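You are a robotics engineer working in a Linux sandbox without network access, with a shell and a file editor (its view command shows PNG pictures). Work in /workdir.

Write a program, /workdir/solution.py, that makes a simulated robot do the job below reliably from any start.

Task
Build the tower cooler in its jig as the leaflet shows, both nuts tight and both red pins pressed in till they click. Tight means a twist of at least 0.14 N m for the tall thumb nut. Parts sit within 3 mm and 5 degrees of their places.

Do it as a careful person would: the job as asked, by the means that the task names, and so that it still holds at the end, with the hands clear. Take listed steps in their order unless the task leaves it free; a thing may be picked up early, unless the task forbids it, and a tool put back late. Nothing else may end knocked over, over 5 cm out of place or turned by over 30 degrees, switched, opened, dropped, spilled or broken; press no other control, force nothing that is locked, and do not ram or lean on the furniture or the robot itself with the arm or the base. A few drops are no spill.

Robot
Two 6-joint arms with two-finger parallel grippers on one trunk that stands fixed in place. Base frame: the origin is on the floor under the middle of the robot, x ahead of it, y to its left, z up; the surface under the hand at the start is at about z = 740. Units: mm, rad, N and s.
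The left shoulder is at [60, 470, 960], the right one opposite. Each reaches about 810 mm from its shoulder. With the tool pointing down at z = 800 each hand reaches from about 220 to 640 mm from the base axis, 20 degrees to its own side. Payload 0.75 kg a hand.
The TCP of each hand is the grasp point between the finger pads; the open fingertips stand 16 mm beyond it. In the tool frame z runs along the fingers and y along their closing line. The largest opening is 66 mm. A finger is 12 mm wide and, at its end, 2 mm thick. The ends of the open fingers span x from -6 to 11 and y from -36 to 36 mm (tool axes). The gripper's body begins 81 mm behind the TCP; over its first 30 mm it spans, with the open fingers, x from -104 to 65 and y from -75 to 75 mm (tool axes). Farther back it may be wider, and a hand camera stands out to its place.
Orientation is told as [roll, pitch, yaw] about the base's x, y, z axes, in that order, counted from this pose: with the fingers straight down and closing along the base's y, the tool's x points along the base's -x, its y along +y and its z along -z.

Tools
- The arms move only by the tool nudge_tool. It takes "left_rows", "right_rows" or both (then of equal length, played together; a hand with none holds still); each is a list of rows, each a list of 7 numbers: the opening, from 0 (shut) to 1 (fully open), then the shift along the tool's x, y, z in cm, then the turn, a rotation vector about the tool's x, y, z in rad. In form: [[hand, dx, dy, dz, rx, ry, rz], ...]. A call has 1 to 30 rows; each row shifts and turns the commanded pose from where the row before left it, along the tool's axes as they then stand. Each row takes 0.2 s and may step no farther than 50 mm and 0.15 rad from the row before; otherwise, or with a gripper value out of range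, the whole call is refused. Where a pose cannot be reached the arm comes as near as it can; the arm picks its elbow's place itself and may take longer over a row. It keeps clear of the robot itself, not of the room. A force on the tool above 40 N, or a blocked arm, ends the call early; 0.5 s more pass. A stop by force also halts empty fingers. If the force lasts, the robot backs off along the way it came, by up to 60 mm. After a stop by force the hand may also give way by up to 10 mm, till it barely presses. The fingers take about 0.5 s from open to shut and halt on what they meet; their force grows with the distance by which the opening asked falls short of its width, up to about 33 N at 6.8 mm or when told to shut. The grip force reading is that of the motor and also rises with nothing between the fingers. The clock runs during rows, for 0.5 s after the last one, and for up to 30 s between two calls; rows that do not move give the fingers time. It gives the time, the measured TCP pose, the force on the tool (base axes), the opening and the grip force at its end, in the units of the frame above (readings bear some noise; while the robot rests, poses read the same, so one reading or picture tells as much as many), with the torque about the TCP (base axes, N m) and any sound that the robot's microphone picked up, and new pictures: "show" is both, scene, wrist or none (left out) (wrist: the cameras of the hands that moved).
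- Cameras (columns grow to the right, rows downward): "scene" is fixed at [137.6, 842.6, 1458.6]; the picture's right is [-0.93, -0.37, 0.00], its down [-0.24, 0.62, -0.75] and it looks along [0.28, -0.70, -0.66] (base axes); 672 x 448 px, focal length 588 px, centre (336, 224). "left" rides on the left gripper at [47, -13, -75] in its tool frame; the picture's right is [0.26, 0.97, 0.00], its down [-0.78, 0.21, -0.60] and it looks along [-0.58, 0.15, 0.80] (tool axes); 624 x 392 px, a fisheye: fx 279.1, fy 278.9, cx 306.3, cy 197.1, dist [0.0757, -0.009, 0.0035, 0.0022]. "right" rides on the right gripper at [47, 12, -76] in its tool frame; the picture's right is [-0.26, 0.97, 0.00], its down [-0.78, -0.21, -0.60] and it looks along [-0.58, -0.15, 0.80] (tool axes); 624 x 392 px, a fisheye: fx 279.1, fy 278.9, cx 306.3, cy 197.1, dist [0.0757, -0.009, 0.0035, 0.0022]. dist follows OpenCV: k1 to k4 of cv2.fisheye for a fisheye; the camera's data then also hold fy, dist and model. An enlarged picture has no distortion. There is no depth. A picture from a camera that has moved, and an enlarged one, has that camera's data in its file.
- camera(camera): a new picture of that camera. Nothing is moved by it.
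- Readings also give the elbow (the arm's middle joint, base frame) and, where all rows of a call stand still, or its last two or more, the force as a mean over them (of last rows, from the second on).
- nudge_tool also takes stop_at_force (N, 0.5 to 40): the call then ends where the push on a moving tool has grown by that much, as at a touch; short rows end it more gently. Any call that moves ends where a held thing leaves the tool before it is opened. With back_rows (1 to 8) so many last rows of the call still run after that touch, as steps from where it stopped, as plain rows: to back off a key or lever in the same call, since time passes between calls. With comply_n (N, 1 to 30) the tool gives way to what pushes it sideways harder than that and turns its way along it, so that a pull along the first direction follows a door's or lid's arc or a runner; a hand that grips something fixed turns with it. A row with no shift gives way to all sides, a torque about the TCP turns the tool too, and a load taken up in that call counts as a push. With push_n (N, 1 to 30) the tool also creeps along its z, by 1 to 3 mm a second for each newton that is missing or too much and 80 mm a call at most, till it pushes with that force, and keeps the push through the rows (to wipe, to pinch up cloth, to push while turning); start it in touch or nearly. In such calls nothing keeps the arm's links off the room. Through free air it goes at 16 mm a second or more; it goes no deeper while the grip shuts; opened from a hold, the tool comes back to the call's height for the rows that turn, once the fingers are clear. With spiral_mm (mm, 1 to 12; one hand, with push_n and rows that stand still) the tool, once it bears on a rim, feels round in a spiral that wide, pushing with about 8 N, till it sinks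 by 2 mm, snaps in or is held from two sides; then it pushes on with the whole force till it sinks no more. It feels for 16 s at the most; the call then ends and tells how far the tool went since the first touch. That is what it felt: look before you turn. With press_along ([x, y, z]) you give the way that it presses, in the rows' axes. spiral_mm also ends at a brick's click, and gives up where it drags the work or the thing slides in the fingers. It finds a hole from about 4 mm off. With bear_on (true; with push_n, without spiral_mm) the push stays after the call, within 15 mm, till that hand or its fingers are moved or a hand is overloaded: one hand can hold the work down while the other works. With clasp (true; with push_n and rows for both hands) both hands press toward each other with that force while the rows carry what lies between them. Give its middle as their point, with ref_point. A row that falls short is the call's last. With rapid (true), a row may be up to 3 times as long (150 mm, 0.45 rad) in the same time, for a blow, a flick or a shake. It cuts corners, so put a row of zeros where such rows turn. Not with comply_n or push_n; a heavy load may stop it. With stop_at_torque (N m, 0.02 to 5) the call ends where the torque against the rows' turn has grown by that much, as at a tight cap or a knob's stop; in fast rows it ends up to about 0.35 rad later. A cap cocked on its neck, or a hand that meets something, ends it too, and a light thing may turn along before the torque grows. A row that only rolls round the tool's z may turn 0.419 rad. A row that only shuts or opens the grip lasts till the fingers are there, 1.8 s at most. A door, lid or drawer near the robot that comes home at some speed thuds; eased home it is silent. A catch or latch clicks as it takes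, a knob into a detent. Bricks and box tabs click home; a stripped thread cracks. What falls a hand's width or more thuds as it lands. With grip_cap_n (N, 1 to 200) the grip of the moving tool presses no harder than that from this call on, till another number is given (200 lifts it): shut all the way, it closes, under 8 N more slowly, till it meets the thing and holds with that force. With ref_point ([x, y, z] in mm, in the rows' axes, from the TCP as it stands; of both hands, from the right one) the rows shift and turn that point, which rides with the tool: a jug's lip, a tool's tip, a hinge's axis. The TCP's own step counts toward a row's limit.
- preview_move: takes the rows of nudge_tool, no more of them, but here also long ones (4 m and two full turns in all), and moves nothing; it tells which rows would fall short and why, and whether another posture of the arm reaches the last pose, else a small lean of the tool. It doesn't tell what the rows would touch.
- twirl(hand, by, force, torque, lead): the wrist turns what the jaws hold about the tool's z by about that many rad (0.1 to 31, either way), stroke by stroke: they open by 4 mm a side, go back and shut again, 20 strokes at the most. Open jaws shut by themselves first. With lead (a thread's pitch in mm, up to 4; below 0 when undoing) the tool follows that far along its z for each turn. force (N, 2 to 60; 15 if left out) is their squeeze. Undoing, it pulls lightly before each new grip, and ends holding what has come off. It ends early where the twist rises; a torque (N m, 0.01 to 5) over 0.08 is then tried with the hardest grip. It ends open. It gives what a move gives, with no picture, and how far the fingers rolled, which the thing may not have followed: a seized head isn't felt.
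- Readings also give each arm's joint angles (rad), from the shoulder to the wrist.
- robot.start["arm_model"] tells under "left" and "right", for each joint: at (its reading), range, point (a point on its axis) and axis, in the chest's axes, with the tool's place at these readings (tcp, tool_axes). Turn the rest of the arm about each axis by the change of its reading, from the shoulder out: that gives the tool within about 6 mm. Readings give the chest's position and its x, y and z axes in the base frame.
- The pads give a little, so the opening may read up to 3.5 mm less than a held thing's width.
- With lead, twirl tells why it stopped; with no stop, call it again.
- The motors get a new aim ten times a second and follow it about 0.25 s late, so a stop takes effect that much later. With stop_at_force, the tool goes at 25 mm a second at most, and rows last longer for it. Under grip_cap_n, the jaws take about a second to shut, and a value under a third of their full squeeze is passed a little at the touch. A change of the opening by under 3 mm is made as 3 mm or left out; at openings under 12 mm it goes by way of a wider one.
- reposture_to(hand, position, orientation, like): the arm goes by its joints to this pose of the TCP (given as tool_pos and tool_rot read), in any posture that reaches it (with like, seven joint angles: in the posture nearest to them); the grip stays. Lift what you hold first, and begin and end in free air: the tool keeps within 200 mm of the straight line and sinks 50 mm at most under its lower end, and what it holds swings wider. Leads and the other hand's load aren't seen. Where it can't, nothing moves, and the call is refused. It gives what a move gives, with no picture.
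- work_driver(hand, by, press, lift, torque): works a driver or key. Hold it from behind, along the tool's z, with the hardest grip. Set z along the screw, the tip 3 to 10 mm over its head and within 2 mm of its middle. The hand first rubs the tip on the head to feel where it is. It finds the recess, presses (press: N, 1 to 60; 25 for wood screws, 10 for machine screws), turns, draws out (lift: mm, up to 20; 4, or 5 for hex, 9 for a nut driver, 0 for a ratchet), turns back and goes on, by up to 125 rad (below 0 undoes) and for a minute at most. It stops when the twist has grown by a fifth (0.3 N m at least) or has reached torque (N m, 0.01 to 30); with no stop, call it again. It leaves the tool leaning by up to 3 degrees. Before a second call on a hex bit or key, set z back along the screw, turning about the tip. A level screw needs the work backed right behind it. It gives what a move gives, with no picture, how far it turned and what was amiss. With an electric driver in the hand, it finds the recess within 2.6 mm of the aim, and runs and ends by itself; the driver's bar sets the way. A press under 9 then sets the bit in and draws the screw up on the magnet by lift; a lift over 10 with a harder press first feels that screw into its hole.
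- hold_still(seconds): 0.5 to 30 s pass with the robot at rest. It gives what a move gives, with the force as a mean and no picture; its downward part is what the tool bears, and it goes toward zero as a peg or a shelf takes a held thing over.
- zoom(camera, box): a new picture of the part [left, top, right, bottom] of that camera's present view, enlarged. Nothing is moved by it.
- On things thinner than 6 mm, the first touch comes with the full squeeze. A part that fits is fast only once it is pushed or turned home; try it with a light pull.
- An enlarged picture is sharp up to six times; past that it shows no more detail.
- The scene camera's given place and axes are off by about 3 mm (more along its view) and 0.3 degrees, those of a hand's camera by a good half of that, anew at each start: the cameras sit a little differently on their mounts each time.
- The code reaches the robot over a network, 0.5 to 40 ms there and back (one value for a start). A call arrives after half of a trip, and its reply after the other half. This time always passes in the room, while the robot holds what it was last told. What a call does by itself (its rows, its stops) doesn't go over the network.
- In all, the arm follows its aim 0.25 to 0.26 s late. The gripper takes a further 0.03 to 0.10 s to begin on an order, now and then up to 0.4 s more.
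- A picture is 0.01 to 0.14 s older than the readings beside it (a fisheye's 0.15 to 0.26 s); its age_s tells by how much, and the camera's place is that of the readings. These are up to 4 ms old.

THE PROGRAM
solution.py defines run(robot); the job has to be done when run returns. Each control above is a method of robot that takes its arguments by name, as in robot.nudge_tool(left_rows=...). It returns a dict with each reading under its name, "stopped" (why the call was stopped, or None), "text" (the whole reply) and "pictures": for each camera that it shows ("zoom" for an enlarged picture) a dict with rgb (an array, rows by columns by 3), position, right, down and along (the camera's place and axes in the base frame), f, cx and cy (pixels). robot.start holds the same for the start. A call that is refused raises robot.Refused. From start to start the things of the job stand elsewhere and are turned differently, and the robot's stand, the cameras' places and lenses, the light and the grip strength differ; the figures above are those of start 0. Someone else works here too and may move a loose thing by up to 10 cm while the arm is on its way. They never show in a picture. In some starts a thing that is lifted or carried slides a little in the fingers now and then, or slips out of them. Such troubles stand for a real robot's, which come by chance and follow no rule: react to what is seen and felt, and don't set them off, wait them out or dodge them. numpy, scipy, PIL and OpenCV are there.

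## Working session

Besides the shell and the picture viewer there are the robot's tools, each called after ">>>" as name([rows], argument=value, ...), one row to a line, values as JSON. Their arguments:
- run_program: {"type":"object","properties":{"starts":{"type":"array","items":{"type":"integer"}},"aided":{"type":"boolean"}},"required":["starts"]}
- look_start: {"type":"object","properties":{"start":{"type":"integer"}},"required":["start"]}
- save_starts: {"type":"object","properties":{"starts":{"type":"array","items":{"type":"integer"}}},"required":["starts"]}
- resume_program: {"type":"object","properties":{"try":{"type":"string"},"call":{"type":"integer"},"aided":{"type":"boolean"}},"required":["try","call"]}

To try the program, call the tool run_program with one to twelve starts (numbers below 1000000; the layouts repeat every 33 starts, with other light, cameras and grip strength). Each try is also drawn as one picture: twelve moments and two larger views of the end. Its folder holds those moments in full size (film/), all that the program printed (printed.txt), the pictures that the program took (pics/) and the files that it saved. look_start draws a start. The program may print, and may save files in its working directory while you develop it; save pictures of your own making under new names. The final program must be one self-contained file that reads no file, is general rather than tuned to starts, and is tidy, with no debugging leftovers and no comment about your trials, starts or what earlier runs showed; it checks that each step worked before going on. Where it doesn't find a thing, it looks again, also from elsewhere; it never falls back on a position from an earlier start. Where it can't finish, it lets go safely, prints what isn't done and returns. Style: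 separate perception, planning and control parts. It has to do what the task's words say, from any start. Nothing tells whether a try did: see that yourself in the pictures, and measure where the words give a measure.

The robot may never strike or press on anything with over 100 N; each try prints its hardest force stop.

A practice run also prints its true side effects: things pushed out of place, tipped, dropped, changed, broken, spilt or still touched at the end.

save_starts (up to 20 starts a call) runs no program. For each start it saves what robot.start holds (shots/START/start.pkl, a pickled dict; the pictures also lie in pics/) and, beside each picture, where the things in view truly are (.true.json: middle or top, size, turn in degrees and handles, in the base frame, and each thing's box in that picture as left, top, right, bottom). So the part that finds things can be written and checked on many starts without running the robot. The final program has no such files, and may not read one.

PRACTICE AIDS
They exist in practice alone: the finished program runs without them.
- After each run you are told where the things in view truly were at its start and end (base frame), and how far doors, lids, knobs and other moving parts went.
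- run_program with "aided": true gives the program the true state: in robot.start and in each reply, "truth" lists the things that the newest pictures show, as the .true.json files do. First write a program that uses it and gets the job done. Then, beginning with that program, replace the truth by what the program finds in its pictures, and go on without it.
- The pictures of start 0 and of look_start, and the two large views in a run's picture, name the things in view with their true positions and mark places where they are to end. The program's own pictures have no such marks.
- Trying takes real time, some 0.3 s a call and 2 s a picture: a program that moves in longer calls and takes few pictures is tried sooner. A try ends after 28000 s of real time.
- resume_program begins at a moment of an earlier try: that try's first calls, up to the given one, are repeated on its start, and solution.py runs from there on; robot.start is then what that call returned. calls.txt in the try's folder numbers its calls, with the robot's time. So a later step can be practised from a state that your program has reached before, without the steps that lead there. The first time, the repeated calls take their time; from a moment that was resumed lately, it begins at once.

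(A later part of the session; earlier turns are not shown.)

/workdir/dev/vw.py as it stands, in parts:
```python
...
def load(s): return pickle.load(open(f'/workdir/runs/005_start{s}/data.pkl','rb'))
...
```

```bash
cd /workdir; cat src/i_job.py; cat dev/x_dbg.py dev/x_run1.py dev/x_nut2.py dev/build.py dev/lg
```

```text
# =====================================================================================
# Control: the job
# =====================================================================================

class Job:
    def __init__(self, robot):
        self.robot, self.world = robot, World(robot.start)
        self.arms = [Arm(robot, self.world, hand) for hand in self.world.hands]
        self.scout = Scout(self.world, self.arms)
        self.planner = Planner(self.world, self.scout.table)
        self.to_do, self.built = leaflet_steps(), []

    # ------------------------------------------------------------------ seeing

    def see_jig(self, view):
        """Fit the jig together with all that is built in it."""
        whole = Shape().add(JIG.shape, pose())
        for thing in self.built:
            whole.add(thing.shape, thing.T)
        fit = self.world.observe(view, self.jig, 0.3, shape=whole.done(1000), apart=self.built)
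        debug("jig fit", round(fit.score, 2), fit.samples, self.jig.T[:3, 3])
        return fit.score >= 0.3

    def see_load(self, view, thing):
        """Fit the held part, which may have slid in the fingers."""
        world = self.world
        world.loosen(thing, self.play(thing, (0.7, 0.1, 0.7), (0.4, 1.5, 0.4)))
        before = thing.T
        fit = world.match(view, thing)
        if fit.score < 0.5:
            world.loosen(thing, self.play(thing, (3, 0.3, 3), (1, 9, 2)))
            pad = shift(z=FINGER_TIP - 5)
            starts = [inv(view.hand.mount.T) @ pad @ pose(rot_y(rad(a))) @ inv(pad) @ thing.T for a in range(-24, 25, 4)]
            fit = max([fit, world.match(view, thing)] + [world.match(view, thing, start=T) for T in starts], key=lambda f: f.score)
        if fit.score > 0.3:
            world.accept(view, thing, fit)
        debug("load fit", round(fit.score, 2), fit.samples, show(gap(inv(before), inv(thing.T))))
        return fit.score > 0.3

    @staticmethod
    def play(thing, shift_mm, turn_deg):
        """The covariance of a held part from its play about the pads, told in the tool's axes."""
        axes = adjoint(inv(thing.T) @ shift(z=FINGER_TIP - 5))
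        return axes @ spread(np.array(shift_mm), np.array(turn_deg)) @ axes.T

    # ------------------------------------------------------------------ taking

    def pick(self, arm, thing, grip):
        world, hand, chain = self.world, arm.hand, arm.chain
        room = Room(world, [thing])
        gap_mm = next((g for g in (8, 6.5) if room.clearance(chain, chain.joints(thing.where() @ grip.T), grip.width + 2 * g) > 3), 5)
        arm.opening = FULL_OPENING if grip.width < 20 and thing.parent is None and room.clearance(
            chain, chain.joints(thing.where() @ grip.T @ shift(z=-Planner.BACK_OFF)), FULL_OPENING) > 7 else min(grip.width + 2 * gap_mm, FULL_OPENING)
        arm.travel(Room(world), chain.joints(thing.where() @ grip.T @ shift(z=-Planner.BACK_OFF)))
        view = arm.look(thing.middle(), thing.shape.radius + 22)
        if thing.parent is None:
            world.loosen(thing, on_table(thing.T, 2.5, 6 if thing.kind.round else 2.5, 0))
        else:
            world.observe(view, thing.parent)
        before = thing.where()
        fit = world.observe(view, thing)
        debug("pick fit", thing.kind, round(fit.score, 2), fit.samples, show(gap(before, thing.where())))
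        debug_view(world, view, "pick")
        if fit.score < 0.35:
            raise Misplaced(thing)
        T = thing.where() @ grip.T
        arm.opening = min(grip.width + 2 * gap_mm, FULL_OPENING)
        arm.line(T @ shift(z=-28))
        free = arm.ease(T @ shift(z=-20))
        for back in (12, 5, 0):
            if arm.ease(T @ shift(z=-back)) > free + 4.5:
                break
        slid = gap(T, hand.where()) * (1, 0, 1, 0, 1, 0)
        arm.set_opening(0)
        debug("gripped", hand.width, arm.reply[arm.name + "_grasp_force"], show(gap(T, hand.where())))
        if not -5 < hand.width - grip.width < 3:
            arm.set_opening(grip.width + 2 * gap_mm if hand.width < grip.width else FULL_OPENING)
            arm.line(T @ shift(z=-Planner.BACK_OFF))
            raise Misplaced(thing)
        lift = 45 if thing.parent else 20
        thing.T = inv(grip.T @ step(slid))
        world.put(thing, thing.T, self.play(thing, (1.5, 0.8, 1.5), (1.5, 3, 2)), hand)
        arm.line(shift(z=lift) @ T, 60)

    # ------------------------------------------------------------------ putting

    def hold_for(self, holds):
        """The best of the part's twin poses for the grip it is held in, or None."""
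        while np.isfinite(holds.cost).any():
            place = int(holds.best()[:, 0].argmin())
            if holds.confirm(place, 0):
                return holds.parts[place, holds.choice(place, 0)[2]]
        return None

    def release(self, arm, thing, W, doubt, parent=None, rise=30.0):
        arm.set_opening(arm.hand.width + 2 * Planner.RELEASE_GAP + 2)
        self.world.put(thing, W, doubt, parent)
        arm.line(shift(z=rise) @ arm.hand.where(), 80, rest=1)

    def lay_down(self, arm, thing, poses):
        """Put the held part on the table, at the best of these poses."""
        world, hand = self.world, arm.hand
        self.see_load(arm.look(thing.middle(), thing.shape.radius + 20), thing)
        W = self.hold_for(self.planner.laying(Room(world), hand, thing.kind, poses, [Grip(inv(thing.T), hand.width, 0)]))
        if W is None:
            raise Mishap(f"the {thing.kind} cannot be put down as it is held")
        T = W @ inv(thing.T)
        arm.travel(Room(world), arm.chain.joints(shift(z=25) @ T), 0)
        free = arm.ease(shift(z=15) @ T)
        for height in (7, 1, -3, -6):
            if arm.ease(shift(z=height) @ T, height > 0) > free + 2:
                break
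        W = shift(*(thing.where() - W)[:2, 3]) @ W
        self.release(arm, thing, W, on_table(W, 2, 3))

    def line_up(self, arm, thing, seat):
        """Bring the held part over its seat and measure both; gives the seat's twin that it faces."""
        world, hand, chain = self.world, arm.hand, arm.chain
        W = self.hold_for(self.planner.seating(Room(world), hand, seat, self.jig.T @ seat.T, [Grip(inv(thing.T), hand.width, 0)]))
        if W is None:
            raise Mishap(f"the {thing.kind} cannot be seated as it is held")
        target = inv(self.jig.T) @ W
        T = self.jig.T @ shift(seat.aside, 0, seat.entry + 28) @ target @ inv(thing.T)
        if thing.kind in PLATES:
            peek = shift(*(-40 * unit(T[:3, 0] * (1, 1, 0)))) @ T
            T = peek if np.isfinite(chain.strain(peek)) else T
        arm.travel(Room(world), chain.joints(T))
        self.measure(arm, thing, seat)
        return target

    def measure(self, arm, thing, seat):
        mouth = carry(self.jig.T @ seat.T, (0, 0, seat.entry / 2))
        view = arm.look((thing.middle() + mouth) / 2, max(thing.shape.radius + 15, 60))
        seen = self.see_load(view, thing), self.see_jig(view)
        debug_view(self.world, view, "over")
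        return all(seen)

    def insert(self, arm, thing, seat, target, aside=(0.0, 0.0)):
        """Lower the held part into its seat till it meets something or may be let go; gives its height."""
        def tool(height, x=0.0, y=0.0, yaw=0.0):
            return self.jig.T @ shift(x + aside[0], y + aside[1], height) @ target @ pose(rot_z(yaw)) @ inv(thing.T)

        def offset():
            found = (inv(self.jig.T) @ thing.where())[:3, 3] - target[:3, 3] - (*aside, 0)
            debug("  at", found, np.degrees(gap(self.jig.T @ target, thing.where())[3:]), arm.force(), arm.hand.width)
            return found

        chain, room = arm.chain, Room(self.world)
        lowest = next((h for h in np.arange(0, seat.short, 2.0)
                       if room.clearance(chain, chain.joints(tool(h)), arm.hand.width + 8, 3) > 1.5), seat.short)
        arm.line(tool(seat.entry + 23), 80)
        free = [arm.ease(tool(seat.entry + 17)), arm.ease(tool(seat.entry + 12))]
        self.measure(arm, thing, seat)
        free.append(arm.ease(tool(seat.entry + 8)))
        for aim in seat.entry + np.array([5, 4, 3.2, 2.4, 1.6]):
            free.append(arm.ease(tool(aim)))
            now = offset()
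            if norm(now[:2]) < 0.9 or now[2] < seat.entry + 1.2:
                break
        now, free, rubs, push = now[2], np.median(free), 0, 0.0
        while now > lowest + 1 or (lowest == 0 and push < 2.5 and aim > -9):
            aim -= min(4.5 if now > seat.entry - 6 or now < 16 else 8, max(now - lowest, 3))
            push = arm.ease(tool(aim), push < 1.5) - free
            now = offset()[2]
            if push > 3 and now > lowest + 1.5 or now - aim > 12:
                before, turn = now, np.linspace(0, 4 * np.pi, 13)
                if rubs < 2 and not (seat.kind is NUT and now < seat.entry - 2):
                    rubs += 1
                    size = np.abs(np.sin(turn / 4)) ** 0.5 * (1 + rubs)
                    arm.press([tool(now, r * np.cos(a), r * np.sin(a), rad(0.5 * r) * np.sin(1.5 * a)) for a, r in zip(turn, size)],
                              [np.array([0.2 * r * np.cos(a), 0.2 * r * np.sin(a), -2.0 - rubs]) for a, r in zip(turn, size)])
                    debug("rubbed", rubs)
                    now, push = offset()[2], arm.force()[2] - free
                    aim = now - max(push, 1.5)
                if now > before - 1 and rubs == 2 or seat.kind is NUT and now < seat.entry - 2:
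                    break
        return now - lowest

    def seat_part(self, arm, thing, seat):
        target = self.line_up(arm, thing, seat)
        for _ in range(3):
            if self.insert(arm, thing, seat, target) < 3.5:
                break
            arm.line(self.jig.T @ shift(z=seat.entry + 30) @ target @ inv(thing.T), 60)
        else:
            raise Mishap(f"the {thing.kind} would not go into its seat")
        self.measure(arm, thing, seat)
        debug("before release", show(gap(self.jig.T @ target, thing.where())))
        self.release(arm, thing, target, spread(0.6, 1.0), self.jig, 35)
        view = arm.look(thing.middle(), max(thing.shape.radius + 20, 70))
        self.see_jig(view)
        fit = self.world.observe(view, thing)
        debug("seated fit", round(fit.score, 2), fit.samples, show(gap(target, thing.T)))
        debug_view(self.world, view, "seated")
        self.built.append(thing)

    # ------------------------------------------------------------------ steps

    def loose(self, kind):
        return [thing for thing in self.world.all(kind) if thing not in self.built]

    def choose(self, seat):
        """The part, the move, and whether that move leads straight to the seat."""
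        things = self.loose(seat.kind)
        options = [(thing, *self.planner.moves(thing, seat, self.jig.T @ seat.T)) for thing in things]
        direct = min(((move.cost, k) for k, (_, move, _) in enumerate(options) if move), default=(np.inf, 0))
        if direct[0] > 9:
            for thing, _, by_relay in options:
                move = by_relay()
                if move and move.cost + 3 < direct[0]:
                    return thing, move, False
        if not np.isfinite(direct[0]):
            raise Stuck(f"the {seat.kind} is out of reach")
        return *options[direct[1]][:2], True

    def fetch(self, seat):
        """Get a part for the seat into a grip in which it can be seated."""
        for _ in range(10):
            try:
                self.scout.seek(seat.kind, len([thing for thing in self.built if thing.kind is seat.kind]) + 1)
                thing, move, direct = self.choose(seat)
                debug("MOVE", thing.kind, thing.middle(), move.hand.name, "direct" if direct else "relay", round(move.cost, 1), "lean", np.degrees(lean_of(thing.where() @ move.grip.T)).round(), np.degrees(lean_of(move.grip.T)).round())
                arm = self.scout.call(move.hand)
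                self.pick(arm, thing, move.grip)
                if direct:
                    return arm, thing
                self.lay_down(arm, thing, [move.target])
            except Misplaced as trouble:
                thing = trouble.args[0]
                print(f"the {thing.kind} is not where it was")
                self.world.forget(thing)
                self.scout.seek(thing.kind, len(self.world.all(thing.kind)) + 1, thing.middle() * (1, 1, 0) + (0, 0, TABLE), True)
        raise Stuck(f"the {seat.kind} could not be taken")

    def fit_part(self, seat):
        self.seat_part(*self.fetch(seat), seat)

    def build(self):
        self.scout.survey()
        self.jig = self.world.all(JIG)[0]
        while self.to_do:
            self.fit_part(self.to_do[0])
            self.to_do.pop(0)


class Misplaced(Mishap):
    """A thing is not where it was thought to be."""
import pickle, time, os, sys, traceback
np.set_printoptions(precision=2,suppress=True,linewidth=200)
_LOG=[None]; _ST=dict(calls=0,t=0.0,views=0,job=None,t0=time.time())
def debug(*a):
    if _LOG[0] is None: _LOG[0]=open('log.txt','w',buffering=1)
    print('[%d %.0f]'%(_ST['calls'],_ST['t']),*a,file=_LOG[0])
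def show(d): return np.r_[d[:3],np.degrees(d[3:])].round(1)
def debug_view(world,v,tag):
    im=(255*(v.rgb/255.)**.7).astype('u1')
    for t in world.things:
        if t.kind is LEAFLET or (isinstance(t.parent,Hand) and t.parent is not v.hand): continue
        T=world.expect(v,t)[0]
        m=carry(T,t.shape.middle)
        if m[2]<0 or np.abs(v.pixels(m)-312).max()>312+t.shape.radius*v.f/max(m[2],20): continue
        P,uv,n,_=edge_samples(v,t.shape,T,world.in_front(v,t.shape,T,(t,)),count=500,pitch=5)
        for x,y in uv.round().astype(int): im[y:y+2,x:x+1]=(0,255,0) if t.parent is v.hand else (255,0,255)
    cv2.putText(im,'%d %s'%(_ST['calls'],tag),(4,16),0,.6,(255,255,0),2)
    os.makedirs('ov',exist_ok=True); _ST['views']+=1
    cv2.imwrite('ov/%04d_%s%d.jpg'%(_ST['calls'],tag,_ST['views']%10),im[...,::-1],[1,92])
class Spy:
    def __init__(self,robot): self.r=robot; self.start=robot.start; self.Refused=robot.Refused
    def __getattr__(self,name):
        def call(**k):
            out=getattr(self.r,name)(**k); _ST['calls']+=1; _ST['t']=out.get('t',_ST['t']); _ST['last']=out
            extra={a:b for a,b in out.items() if not a.startswith(('left_','right_','chest')) and a not in('t','text','pictures','truth','stopped') and 'joints allow' not in a and 'times; it' not in a}
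            if extra: debug('EXTRA',name,extra)
            if out.get('stopped'): debug('STOPPED',name,out['stopped'])
            return out
        return call
_KINDS={k.name:k for k in FIXTURES+PARTS}
class _P(pickle.Pickler):
    def persistent_id(self,o):
        if isinstance(o,Spy): return ('robot',)
        if isinstance(o,Kind): return ('kind',o.name)
        if isinstance(o,type) and o.__name__ in globals() and globals()[o.__name__] is o and o.__module__==Kind.__module__: return ('class',o.__name__)
        for k in _KINDS.values():
            if o is k.shape: return ('shape',k.name)
    def reducer_override(self,o):
        c=type(o)
        if not isinstance(o,type) and c.__module__==Kind.__module__ and c is not Kind and hasattr(o,'__dict__') and not callable(o):
            return object.__new__,(c,),o.__dict__
        return NotImplemented
def save_state(job,name):
    for a in job.arms: a.reply={k:v for k,v in a.reply.items() if k not in('pictures','truth','arm_model')}
    with open(name,'wb') as f: _P(f).dump((job,_ST['calls']))
def load_state(name,robot):
    class U(pickle.Unpickler):
        def persistent_load(self,p): return robot if p[0]=='robot' else _KINDS[p[1]] if p[0]=='kind' else _KINDS[p[1]].shape if p[0]=='shape' else globals()[p[1]]
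    job,_ST['calls']=U(open(name,'rb')).load()
    for h in job.world.hands: h.chain.offset=h.offset
    return job
def checkpoint(job):
    n=19-len(job.to_do); save_state(job,'ck_%02d.pkl'%n); debug('CHECKPOINT',n,'call',_ST['calls'],'cpu %.0f'%time.process_time(),'wall %.0f'%(time.time()-_ST['t0']))

_ARM=[]
def debug_arm(a):
    _ARM.append((_ST['calls'],a.name,a.command.copy(),a.goal.copy(),a.hand.reading.copy(),a.heading.copy(),a.trailing(a.goal),a.reply[a.name+'_force'],a.reply[a.name+'_torque'],a.hand.load and a.hand.load.kind.name))
def begin(robot):
    """A fresh job, or the one named in resume.txt when the robot's clock has run."""
    if robot.start.get('t',0)>1:
        job=load_state(open('/workdir/resume.txt').read().strip(),robot); debug('RESUMED',len(job.to_do))
        for a in job.arms: a.reply=dict(a.reply,**robot.start)
        if not hasattr(job,'scene_lens'): job.scene_lens=pickle.load(open('/workdir/shots/%s/start.pkl'%open('/workdir/resume.txt').read().split('start')[1].split('/')[0],'rb'))['pictures']['scene']
        return job,False
    job=Job(robot); job.scene_lens={k:v for k,v in robot.start['pictures']['scene'].items() if k!='rgb'}
    return job,True
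def finish():
    pickle.dump(_ARM,open('arm.pkl','wb'))

def peek(job,tag,point,radius=60):
    import json
    lens=job.scene_lens
    C=camera_pose(lens); m=carry(inv(C),point); uv=m[:2]/m[2]*lens['f']+(lens['cx'],lens['cy']); h=radius*lens['f']/m[2]
    im=job.robot.zoom(camera='scene',box=[float(v) for v in (uv[0]-h,uv[1]-h,uv[0]+h,uv[1]+h)])['pictures']['zoom']['rgb']
    im=(255*(im/255.)**.8).astype('u1'); cv2.putText(im,'%d %s'%(_ST['calls'],tag),(4,16),0,.6,(255,255,0),2)
    os.makedirs('ov',exist_ok=True); cv2.imwrite('ov/%04d_peek.jpg'%_ST['calls'],im[...,::-1],[1,92])
def run(robot):
    robot=Spy(robot); job,fresh=begin(robot)
    try:
        if fresh:
            job.scout.survey(); job.jig=job.world.all(JIG)[0]
            for h in job.world.hands: debug(h.name,np.degrees(h.offset.value),show(gap(h.given_mount,h.mount.T)))
        while job.to_do:
            checkpoint(job)
            if job.to_do[0].kind is NUT: break
            job.fit_part(job.to_do[0]); job.to_do.pop(0)
    except Exception as e:
        debug(traceback.format_exc()); print(repr(e))
    finish()
def run(robot):
    robot=Spy(robot); job,fresh=begin(robot)
    try:
        world=job.world; arm,thing,seat,target=job.exp; jig=job.jig
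        job.release(arm,thing,shift(z=6)@seat.T,spread((.5,.5,2),2),jig,35)
        def side(tag):
            v=arm.look(thing.middle(),45); job.see_jig(v); world.loosen(thing,spread((.1,.1,3),.3)); f=world.observe(v,thing)
            debug('nut',tag,round(f.score,2),show(gap(seat.T,thing.T))); debug_view(world,v,tag); peek(job,tag,thing.middle(),45)
        hand,tools=best_stroke(world,thing,carry(jig.T@seat.T,(0,0,30.5))); debug('stroke',hand.name,len(tools),np.degrees(lean_of(tools[0])))
        rel=inv(jig.T)@tools; mid=len(rel)//2
        arm=job.scout.call(hand); ch=arm.chain; arm.opening=29
        arm.travel(Room(world),ch.joints(tools[mid]@shift(z=-35)))
        side('rel')
        for h in (22,14,7,2,0): arm.ease(jig.T@rel[mid]@shift(z=-h))
        span=rad(5)*(len(rel)-1); q0=ch.joints(jig.T@rel[0])[5]-hand.error()[5]
        def roll(a,op,pace): n=int(abs(a)/pace)+1; return [[op/66,0,0,0,0,0,a/n]]*n
        def still(op): return [[op/66,0,0,0,0,0,0]]
        def stroke(op,limit,pace):
            back=(q0-hand.reading[5])*ch.side
            rows=still(28)+roll(back,28,.4)+still(28)+still(op)+roll(span,op,pace)
            t0=_ST['t']; r=arm.take(robot.nudge_tool(**{arm.name+'_rows':rows},stop_at_torque=limit))
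            R=hand.where()[:3,:3]
            debug('turned',op,limit,len(rows),round(r['t']-t0,1),r['stopped'] and r['stopped'][:20],show(gap(jig.T@rel[0],hand.where())),arm.force(),np.array(r[arm.name+'_torque'])@R,hand.width,r[arm.name+'_grasp_force'])
            return r
        for k in range(40):
            r=stroke(18,0.2,.25)
            if r['stopped']: debug(r['text'][:400]); break
            if k%8==7: peek(job,'k%d'%k,thing.middle(),45)
        peek(job,'stop',thing.middle(),45)
        job.exp=arm,thing,seat,rel; job.to_do.pop(0); checkpoint(job)
        for op,limit in ((18,.2),(18,.3),(18,.45),(0,.2),(0,.3),(0,.45),(0,.6),(0,1.0),(0,1.5),(0,.2)):
            r=stroke(op,limit,.07)
        debug(r['text'][:400])
    except Exception as e:
        debug(traceback.format_exc()); print(repr(e))
    finish()
"""build.py [driver.py]: concatenate src/*.py (and a dev driver) into solution.py"""
import glob, sys
text = ''.join(open(f).read() for f in sorted(glob.glob('/workdir/src/*.py')))
for f in sys.argv[1:]: text += '\n\n' + open('/workdir/dev/' + f).read()
compile(text, 'solution.py', 'exec')
open('/workdir/solution.py', 'w').write(text)
print(len(text.splitlines()), 'lines')
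#!/bin/bash
# lg run start [from-regex] : short log
grep -v -e blob -e "joints allow" -e "times; it" /workdir/runs/$1_start$2/log.txt | sed 's/  */ /g' | cut -c1-200
```

```bash
cd /workdir; ls runs | tr '\n' ' '; ls start0/pics; cat dev/ovm.py dev/lib.py dev/t3.py dev/t10.py; python3 -c "
import json
d=json.load(open('shots/0/pics/000_scene.true.json')) if __import__('os').path.exists('shots/0/pics/000_scene.true.json') else None
print(json.dumps(d)[:3000])"; ls shots/0 shots/0/pics
```

```text
002_start0 003_start0 004_start0 005_start0 005_start1 005_start7 006_start1 006_start16 006_start17 006_start3 006_start5 006_start8 007_start1 008_start1 008_start5 008_start7 009_start1 009_start5 009_start7 010_start7 011_start7 012_start7 013_start7 014_start7 000_left.json
000_left.png
000_right.json
000_right.png
000_scene.json
000_scene.png
"""ovm.py run start call call ... [-s size] : montage of overlay pictures -> v/m.png"""
import sys,glob,cv2,numpy as np
a=sys.argv[1:]; size=480
if '-s' in a: i=a.index('-s'); size=int(a[i+1]); del a[i:i+2]
fs=[]; run,start=a[0],a[1]
for c in a[2:]:
    if c.startswith('s') and c[1:].isdigit(): start=c[1:]; continue
    fs+=sorted(glob.glob(f'/workdir/runs/{run}_start{start}/ov/'+('%04d_*'%int(c) if c.isdigit() else '*'+c+'*')))
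ims=[cv2.imread(f) for f in fs]; ims=[cv2.resize(i,(size,int(size*i.shape[0]/i.shape[1])),interpolation=cv2.INTER_AREA if size<i.shape[1] else cv2.INTER_CUBIC) for i in ims]
H=max(i.shape[0] for i in ims); ims=[np.pad(i,((0,H-i.shape[0]),(0,0),(0,0))) for i in ims]
n=max(1,min(len(ims),1900//size if len(ims)!=4 else (4 if size<=475 else 2)))
while len(ims)%n: ims.append(ims[0]*0)
cv2.imwrite('/workdir/v/m.png',np.vstack([np.hstack(ims[i:i+n]) for i in range(0,len(ims),n)])); print([f.split('/')[-1] for f in fs])
import glob, os, pickle, sys, time
os.environ['OPENBLAS_NUM_THREADS']='1'
for _f in sorted(glob.glob('/workdir/src/*.py')): exec(compile(open(_f).read(),_f,'exec'))
np.set_printoptions(precision=2,suppress=True,linewidth=200)
def mont(ims,n,fn,scale=1):
    H=max(i.shape[0] for i in ims); W=max(i.shape[1] for i in ims)
    ims=[np.pad(i,((0,H-i.shape[0]),(0,W-i.shape[1]),(0,0))) for i in ims]
    while len(ims)%n: ims.append(ims[0]*0)
    m=np.vstack([np.hstack(ims[i:i+n]) for i in range(0,len(ims),n)])
    if scale!=1: m=cv2.resize(m,None,fx=scale,fy=scale,interpolation=cv2.INTER_AREA if scale<1 else cv2.INTER_CUBIC)
    cv2.imwrite(fn,m[...,::-1])
def gam(im,g=0.6): return (255*(im/255.)**g).astype('u1')
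def campose(p): 
    R=np.array([p['right'],p['down'],p['along']]).T; u,_,v=np.linalg.svd(R); return pose(u@v,p['position'])
def draw(im,view,shape,T,others=(),col=(255,0,255),k=1):
    P,uv,n,_=edge_samples(view,shape,T,others,count=1500,pitch=4/k)
    for u in (uv+.5)*k-.5:
        x,y=int(round(u[0])),int(round(u[1])); im[y,x]=col
    return im
def load5(s): return pickle.load(open(f'/workdir/runs/005_start{s}/data.pkl','rb'))
DEBUG=[0]
def debug(*a):
    if DEBUG[0]: print(*a)
def mkview(world,rec):
    tag,h,reading,width,pic=rec[:5]
    hand=[x for x in world.hands if x.name==h][0]
    v=View(pic,None); v.hand,v.reading=hand,reading
    v.screens=[(shape,inv(hand.mount.T)@T,2.0) for shape,T in fingers_at(width)]
    world.aim_view(v); return v
def overlay(world,v,things=None):
    im=gam(v.rgb,.7).copy()
    for t in things or world.things:
        if isinstance(t.parent,Hand) and t.parent is not v.hand: continue
        T=world.expect(v,t)[0]
        try: draw(im,v,t.shape,T,world.in_front(v,t.shape,T,(t,)))
        except Exception as e: pass
    return im
def load_ck(path):
    g=globals(); src=open('/workdir/dev/x_dbg.py').read(); keep={k:g[k] for k in ('debug','debug_view','show') if k in g}
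    exec(src,g); g.update(keep); return load_state(path,None)
# offline planner test on true layouts
from t2 import *
def layout(s):
    S=pickle.load(open(f'../shots/{s}/start.pkl','rb')); w=World(S); T=truth(s)
    p=[t for t in T if 'pipe' in t['name']][1]['centre']; z=np.zeros((6,6))
    jig=w.put(Thing(JIG,None),shift(p[0]-71,p[1]+200,740),z); rack=w.put(Thing(RACK,None),shift(p[0]-1,p[1],740),z)
    w.put(Thing(BLOCK,None),shift(p[0]+25,p[1]-155,740),z); w.put(Thing(LEAFLET,None),shift(jig.T[0,3]+228,jig.T[1,3],740),z)
    for x in RACK_PLACES: w.put(Thing(PIPE,None),shift(x,0,4),z,rack)
    for t in T:
        k=NAMES[t['name']]
        if k is PIPE: continue
        yaw=rad(t['yaw']+90); W=pose(rot_z(yaw))@k.rests[0]; W[:2,3]+=t['centre'][:2]-carry(W,k.shape.middle)[:2]; W[2,3]+=740
        w.put(Thing(k,None),W,z)
    for dx in (0,40): w.put(Thing(PIN,None),shift(300+dx,p[1]-120,740)@pose(rot_z(1+dx))@PIN.rests[0],z)
    tm=TableMap(); P=tm.points; tm.bare=(P[...,0]>jig.T[0,3]-240)&(P[...,0]<900)&(abs(P[...,1]-jig.T[1,3])<550)
    return w,jig,tm
if __name__=='__main__':
  for s in map(int,sys.argv[1:]):
    w,jig,tm=layout(s); pl=Planner(w,tm); built=[]; out=[]; t0=time.time()
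    for seat in leaflet_steps():
        things=[t for t in w.all(seat.kind) if t not in built]
        if not things: continue
        res=[]
        for t in things:
            m,r=pl.moves(t,seat,jig.T@seat.T); res.append((m.cost if m else np.inf,t,m,r))
        c,t,m,r=min(res,key=lambda x:x[0]); tag=''
        if c>9:
            m2=r()
            if m2 and m2.cost+3<c: m,tag=m2,'R'
        out.append(f"{seat.kind.name[:3]}:{tag}{m.hand.name[0]}{m.cost:.0f}"+('u' if tag and seat.kind is NUT and m.target[2,2]>.9 else '') if m else f"{seat.kind.name[:3]}:NONE")
        if seat.kind is NUT and len(w.all(NUT))==1 and seat.T[0,3]>0: continue
        w.put(t,seat.home,np.zeros((6,6)),jig); built.append(t)
    print(s,jig.T[:2,3],' '.join(out),'%.1fs'%(time.time()-t0))
from t3 import *
for s in range(20):
    w,jig,tm=layout(s); pl=Planner(w,tm); out=[]
    for t in w.things:
        if t.kind in FIXTURES or t.kind is PIPE: continue
        ok=[np.isfinite(Holds(None,h,t.kind,[t.T],(0,30),55,5,2.).cost).any() for h in w.hands]
        if not any(ok):
            h=min(w.hands,key=lambda h:norm(h.chain.shoulder-t.middle())); d=(t.middle()-h.chain.shoulder)[:2]
            a=np.degrees(np.arctan2(t.T[1,1],t.T[0,1])-np.arctan2(d[1],d[0])); a=(a+90)%180-90
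            out.append(f'{t.kind.name[:6]} {h.name[0]} {t.middle()[:2].round()} d={norm(d):.0f} a={a:.0f}')
    print(s,jig.T[:2,3],out)
{"time_s": 0.0, "things": [{"name": "grooved base", "centre": [383.0, -172.0, 755.0], "size": [40.0, 132.0, 31.0], "yaw": -176.0, "tilt": 0, "foot_top_z": [740.0, 771.0], "box": [390, 129, 416, 173]}, {"name": "u-shaped heat pipe", "centre": [493.0, -150.0, 799.0], "size": [72.0, 6.0, 109.0], "yaw": -90.0, "tilt": 1, "foot_top_z": [744.0, 853.0], "box": [345, 96, 360, 147]}, {"name": "u-shaped heat pipe", "centre": [531.0, -150.0, 799.0], "size": [72.0, 6.0, 109.0], "yaw": -90.0, "tilt": 1, "foot_top_z": [744.0, 853.0], "box": [327, 92, 342, 141]}, {"name": "u-shaped heat pipe", "centre": [567.0, -150.0, 799.0], "size": [72.0, 6.0, 109.0], "yaw": -90.0, "tilt": 1, "foot_top_z": [744.0, 853.0], "box": [311, 89, 327, 138]}, {"name": "clamp bridge", "centre": [261.0, -152.0, 758.0], "size": [30.0, 132.0, 36.0], "yaw": -10.0, "tilt": 0, "foot_top_z": [740.0, 776.0], "box": [438, 149, 477, 192]}, {"name": "copper fin pack", "centre": [566.0, 206.0, 744.0], "size": [90.0, 50.0, 9.0], "yaw": 126.0, "tilt": 0, "foot_top_z": [740.0, 749.0], "box": [224, 224, 260, 267]}, {"name": "copper fin pack", "centre": [259.0, 125.0, 744.0], "size": [90.0, 50.0, 9.0], "yaw": 76.0, "tilt": 0, "foot_top_z": [740.0, 749.0], "box": [396, 239, 448, 284]}, {"name": "aluminium fin pack", "centre": [462.0, 443.0, 744.0], "size": [90.0, 50.0, 9.0], "yaw": -86.0, "tilt": 0, "foot_top_z": [740.0, 749.0], "box": [194, 339, 255, 402]}, {"name": "aluminium fin pack", "centre": [363.0, 168.0, 744.0], "size": [90.0, 50.0, 9.0], "yaw": -95.0, "tilt": 0, "foot_top_z": [740.0, 749.0], "box": [332, 239, 381, 285]}, {"name": "aluminium fin pack", "centre": [299.0, 341.0, 744.0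], "size": [90.0, 50.0, 9.0], "yaw": -177.0, "tilt": 0, "foot_top_z": [740.0, 749.0], "box": [322, 328, 391, 373]}, {"name": "aluminium fin pack", "centre": [425.0, 283.0, 744.0], "size": [90.0, 50.0, 9.0], "yaw": 57.0, "tilt": 0, "foot_top_z": [740.0, 749.0], "box": [263, 275, 328, 322]}, {"name": "aluminium fin pack", "centre": [712.0, 322.0, 744.0], "size": [90.0, 50.0, 9.0], "yaw": 103.0, "tilt": 0, "foot_top_z": [740.0, 749.0], "box": [106, 245, 157, 289]}, {"name": "top cover", "centre": [553.0, 376.0, 748.0], "size": [90.0, 50.0, 16.0], "yaw": -88.0, "tilt": 0, "foot_top_z": [740.0, 756.0], "box": [166, 291, 224, 345]}, {"name": "clip-on fan", "centre": [383.0, -408.0, 781.0], "size": [60.0, 33.0, 82.0], "yaw": -33.0, "tilt": 0, "foot_top_z": [740.0, 822.0], "box": [423, 68, 448, 108]}, {"name": "clip-on fan", "centre": [571.0, -43.0, 781.0], "size": [60.0, 33.0, 82.0], "yaw": 170.0, "tilt": 0, "foot_top_z": [740.0, 822.0], "box": [280, 136, 310, 177]}, {"name": "tall thumb nut", "centre": [406.0, -51.0, 751.0], "size": [22.0, 22.0, 33.0], "yaw": -26.0, "tilt": 90, "foot_top_z": [740.0, 762.0], "box": [366, 174, 384, 189]}]}
shots/0:
pics
start.pkl

shots/0/pics:
000_left.json
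000_left.png
000_left.true.json
000_right.json
000_right.png
000_right.true.json
000_scene.json
000_scene.png
000_scene.true.json
```

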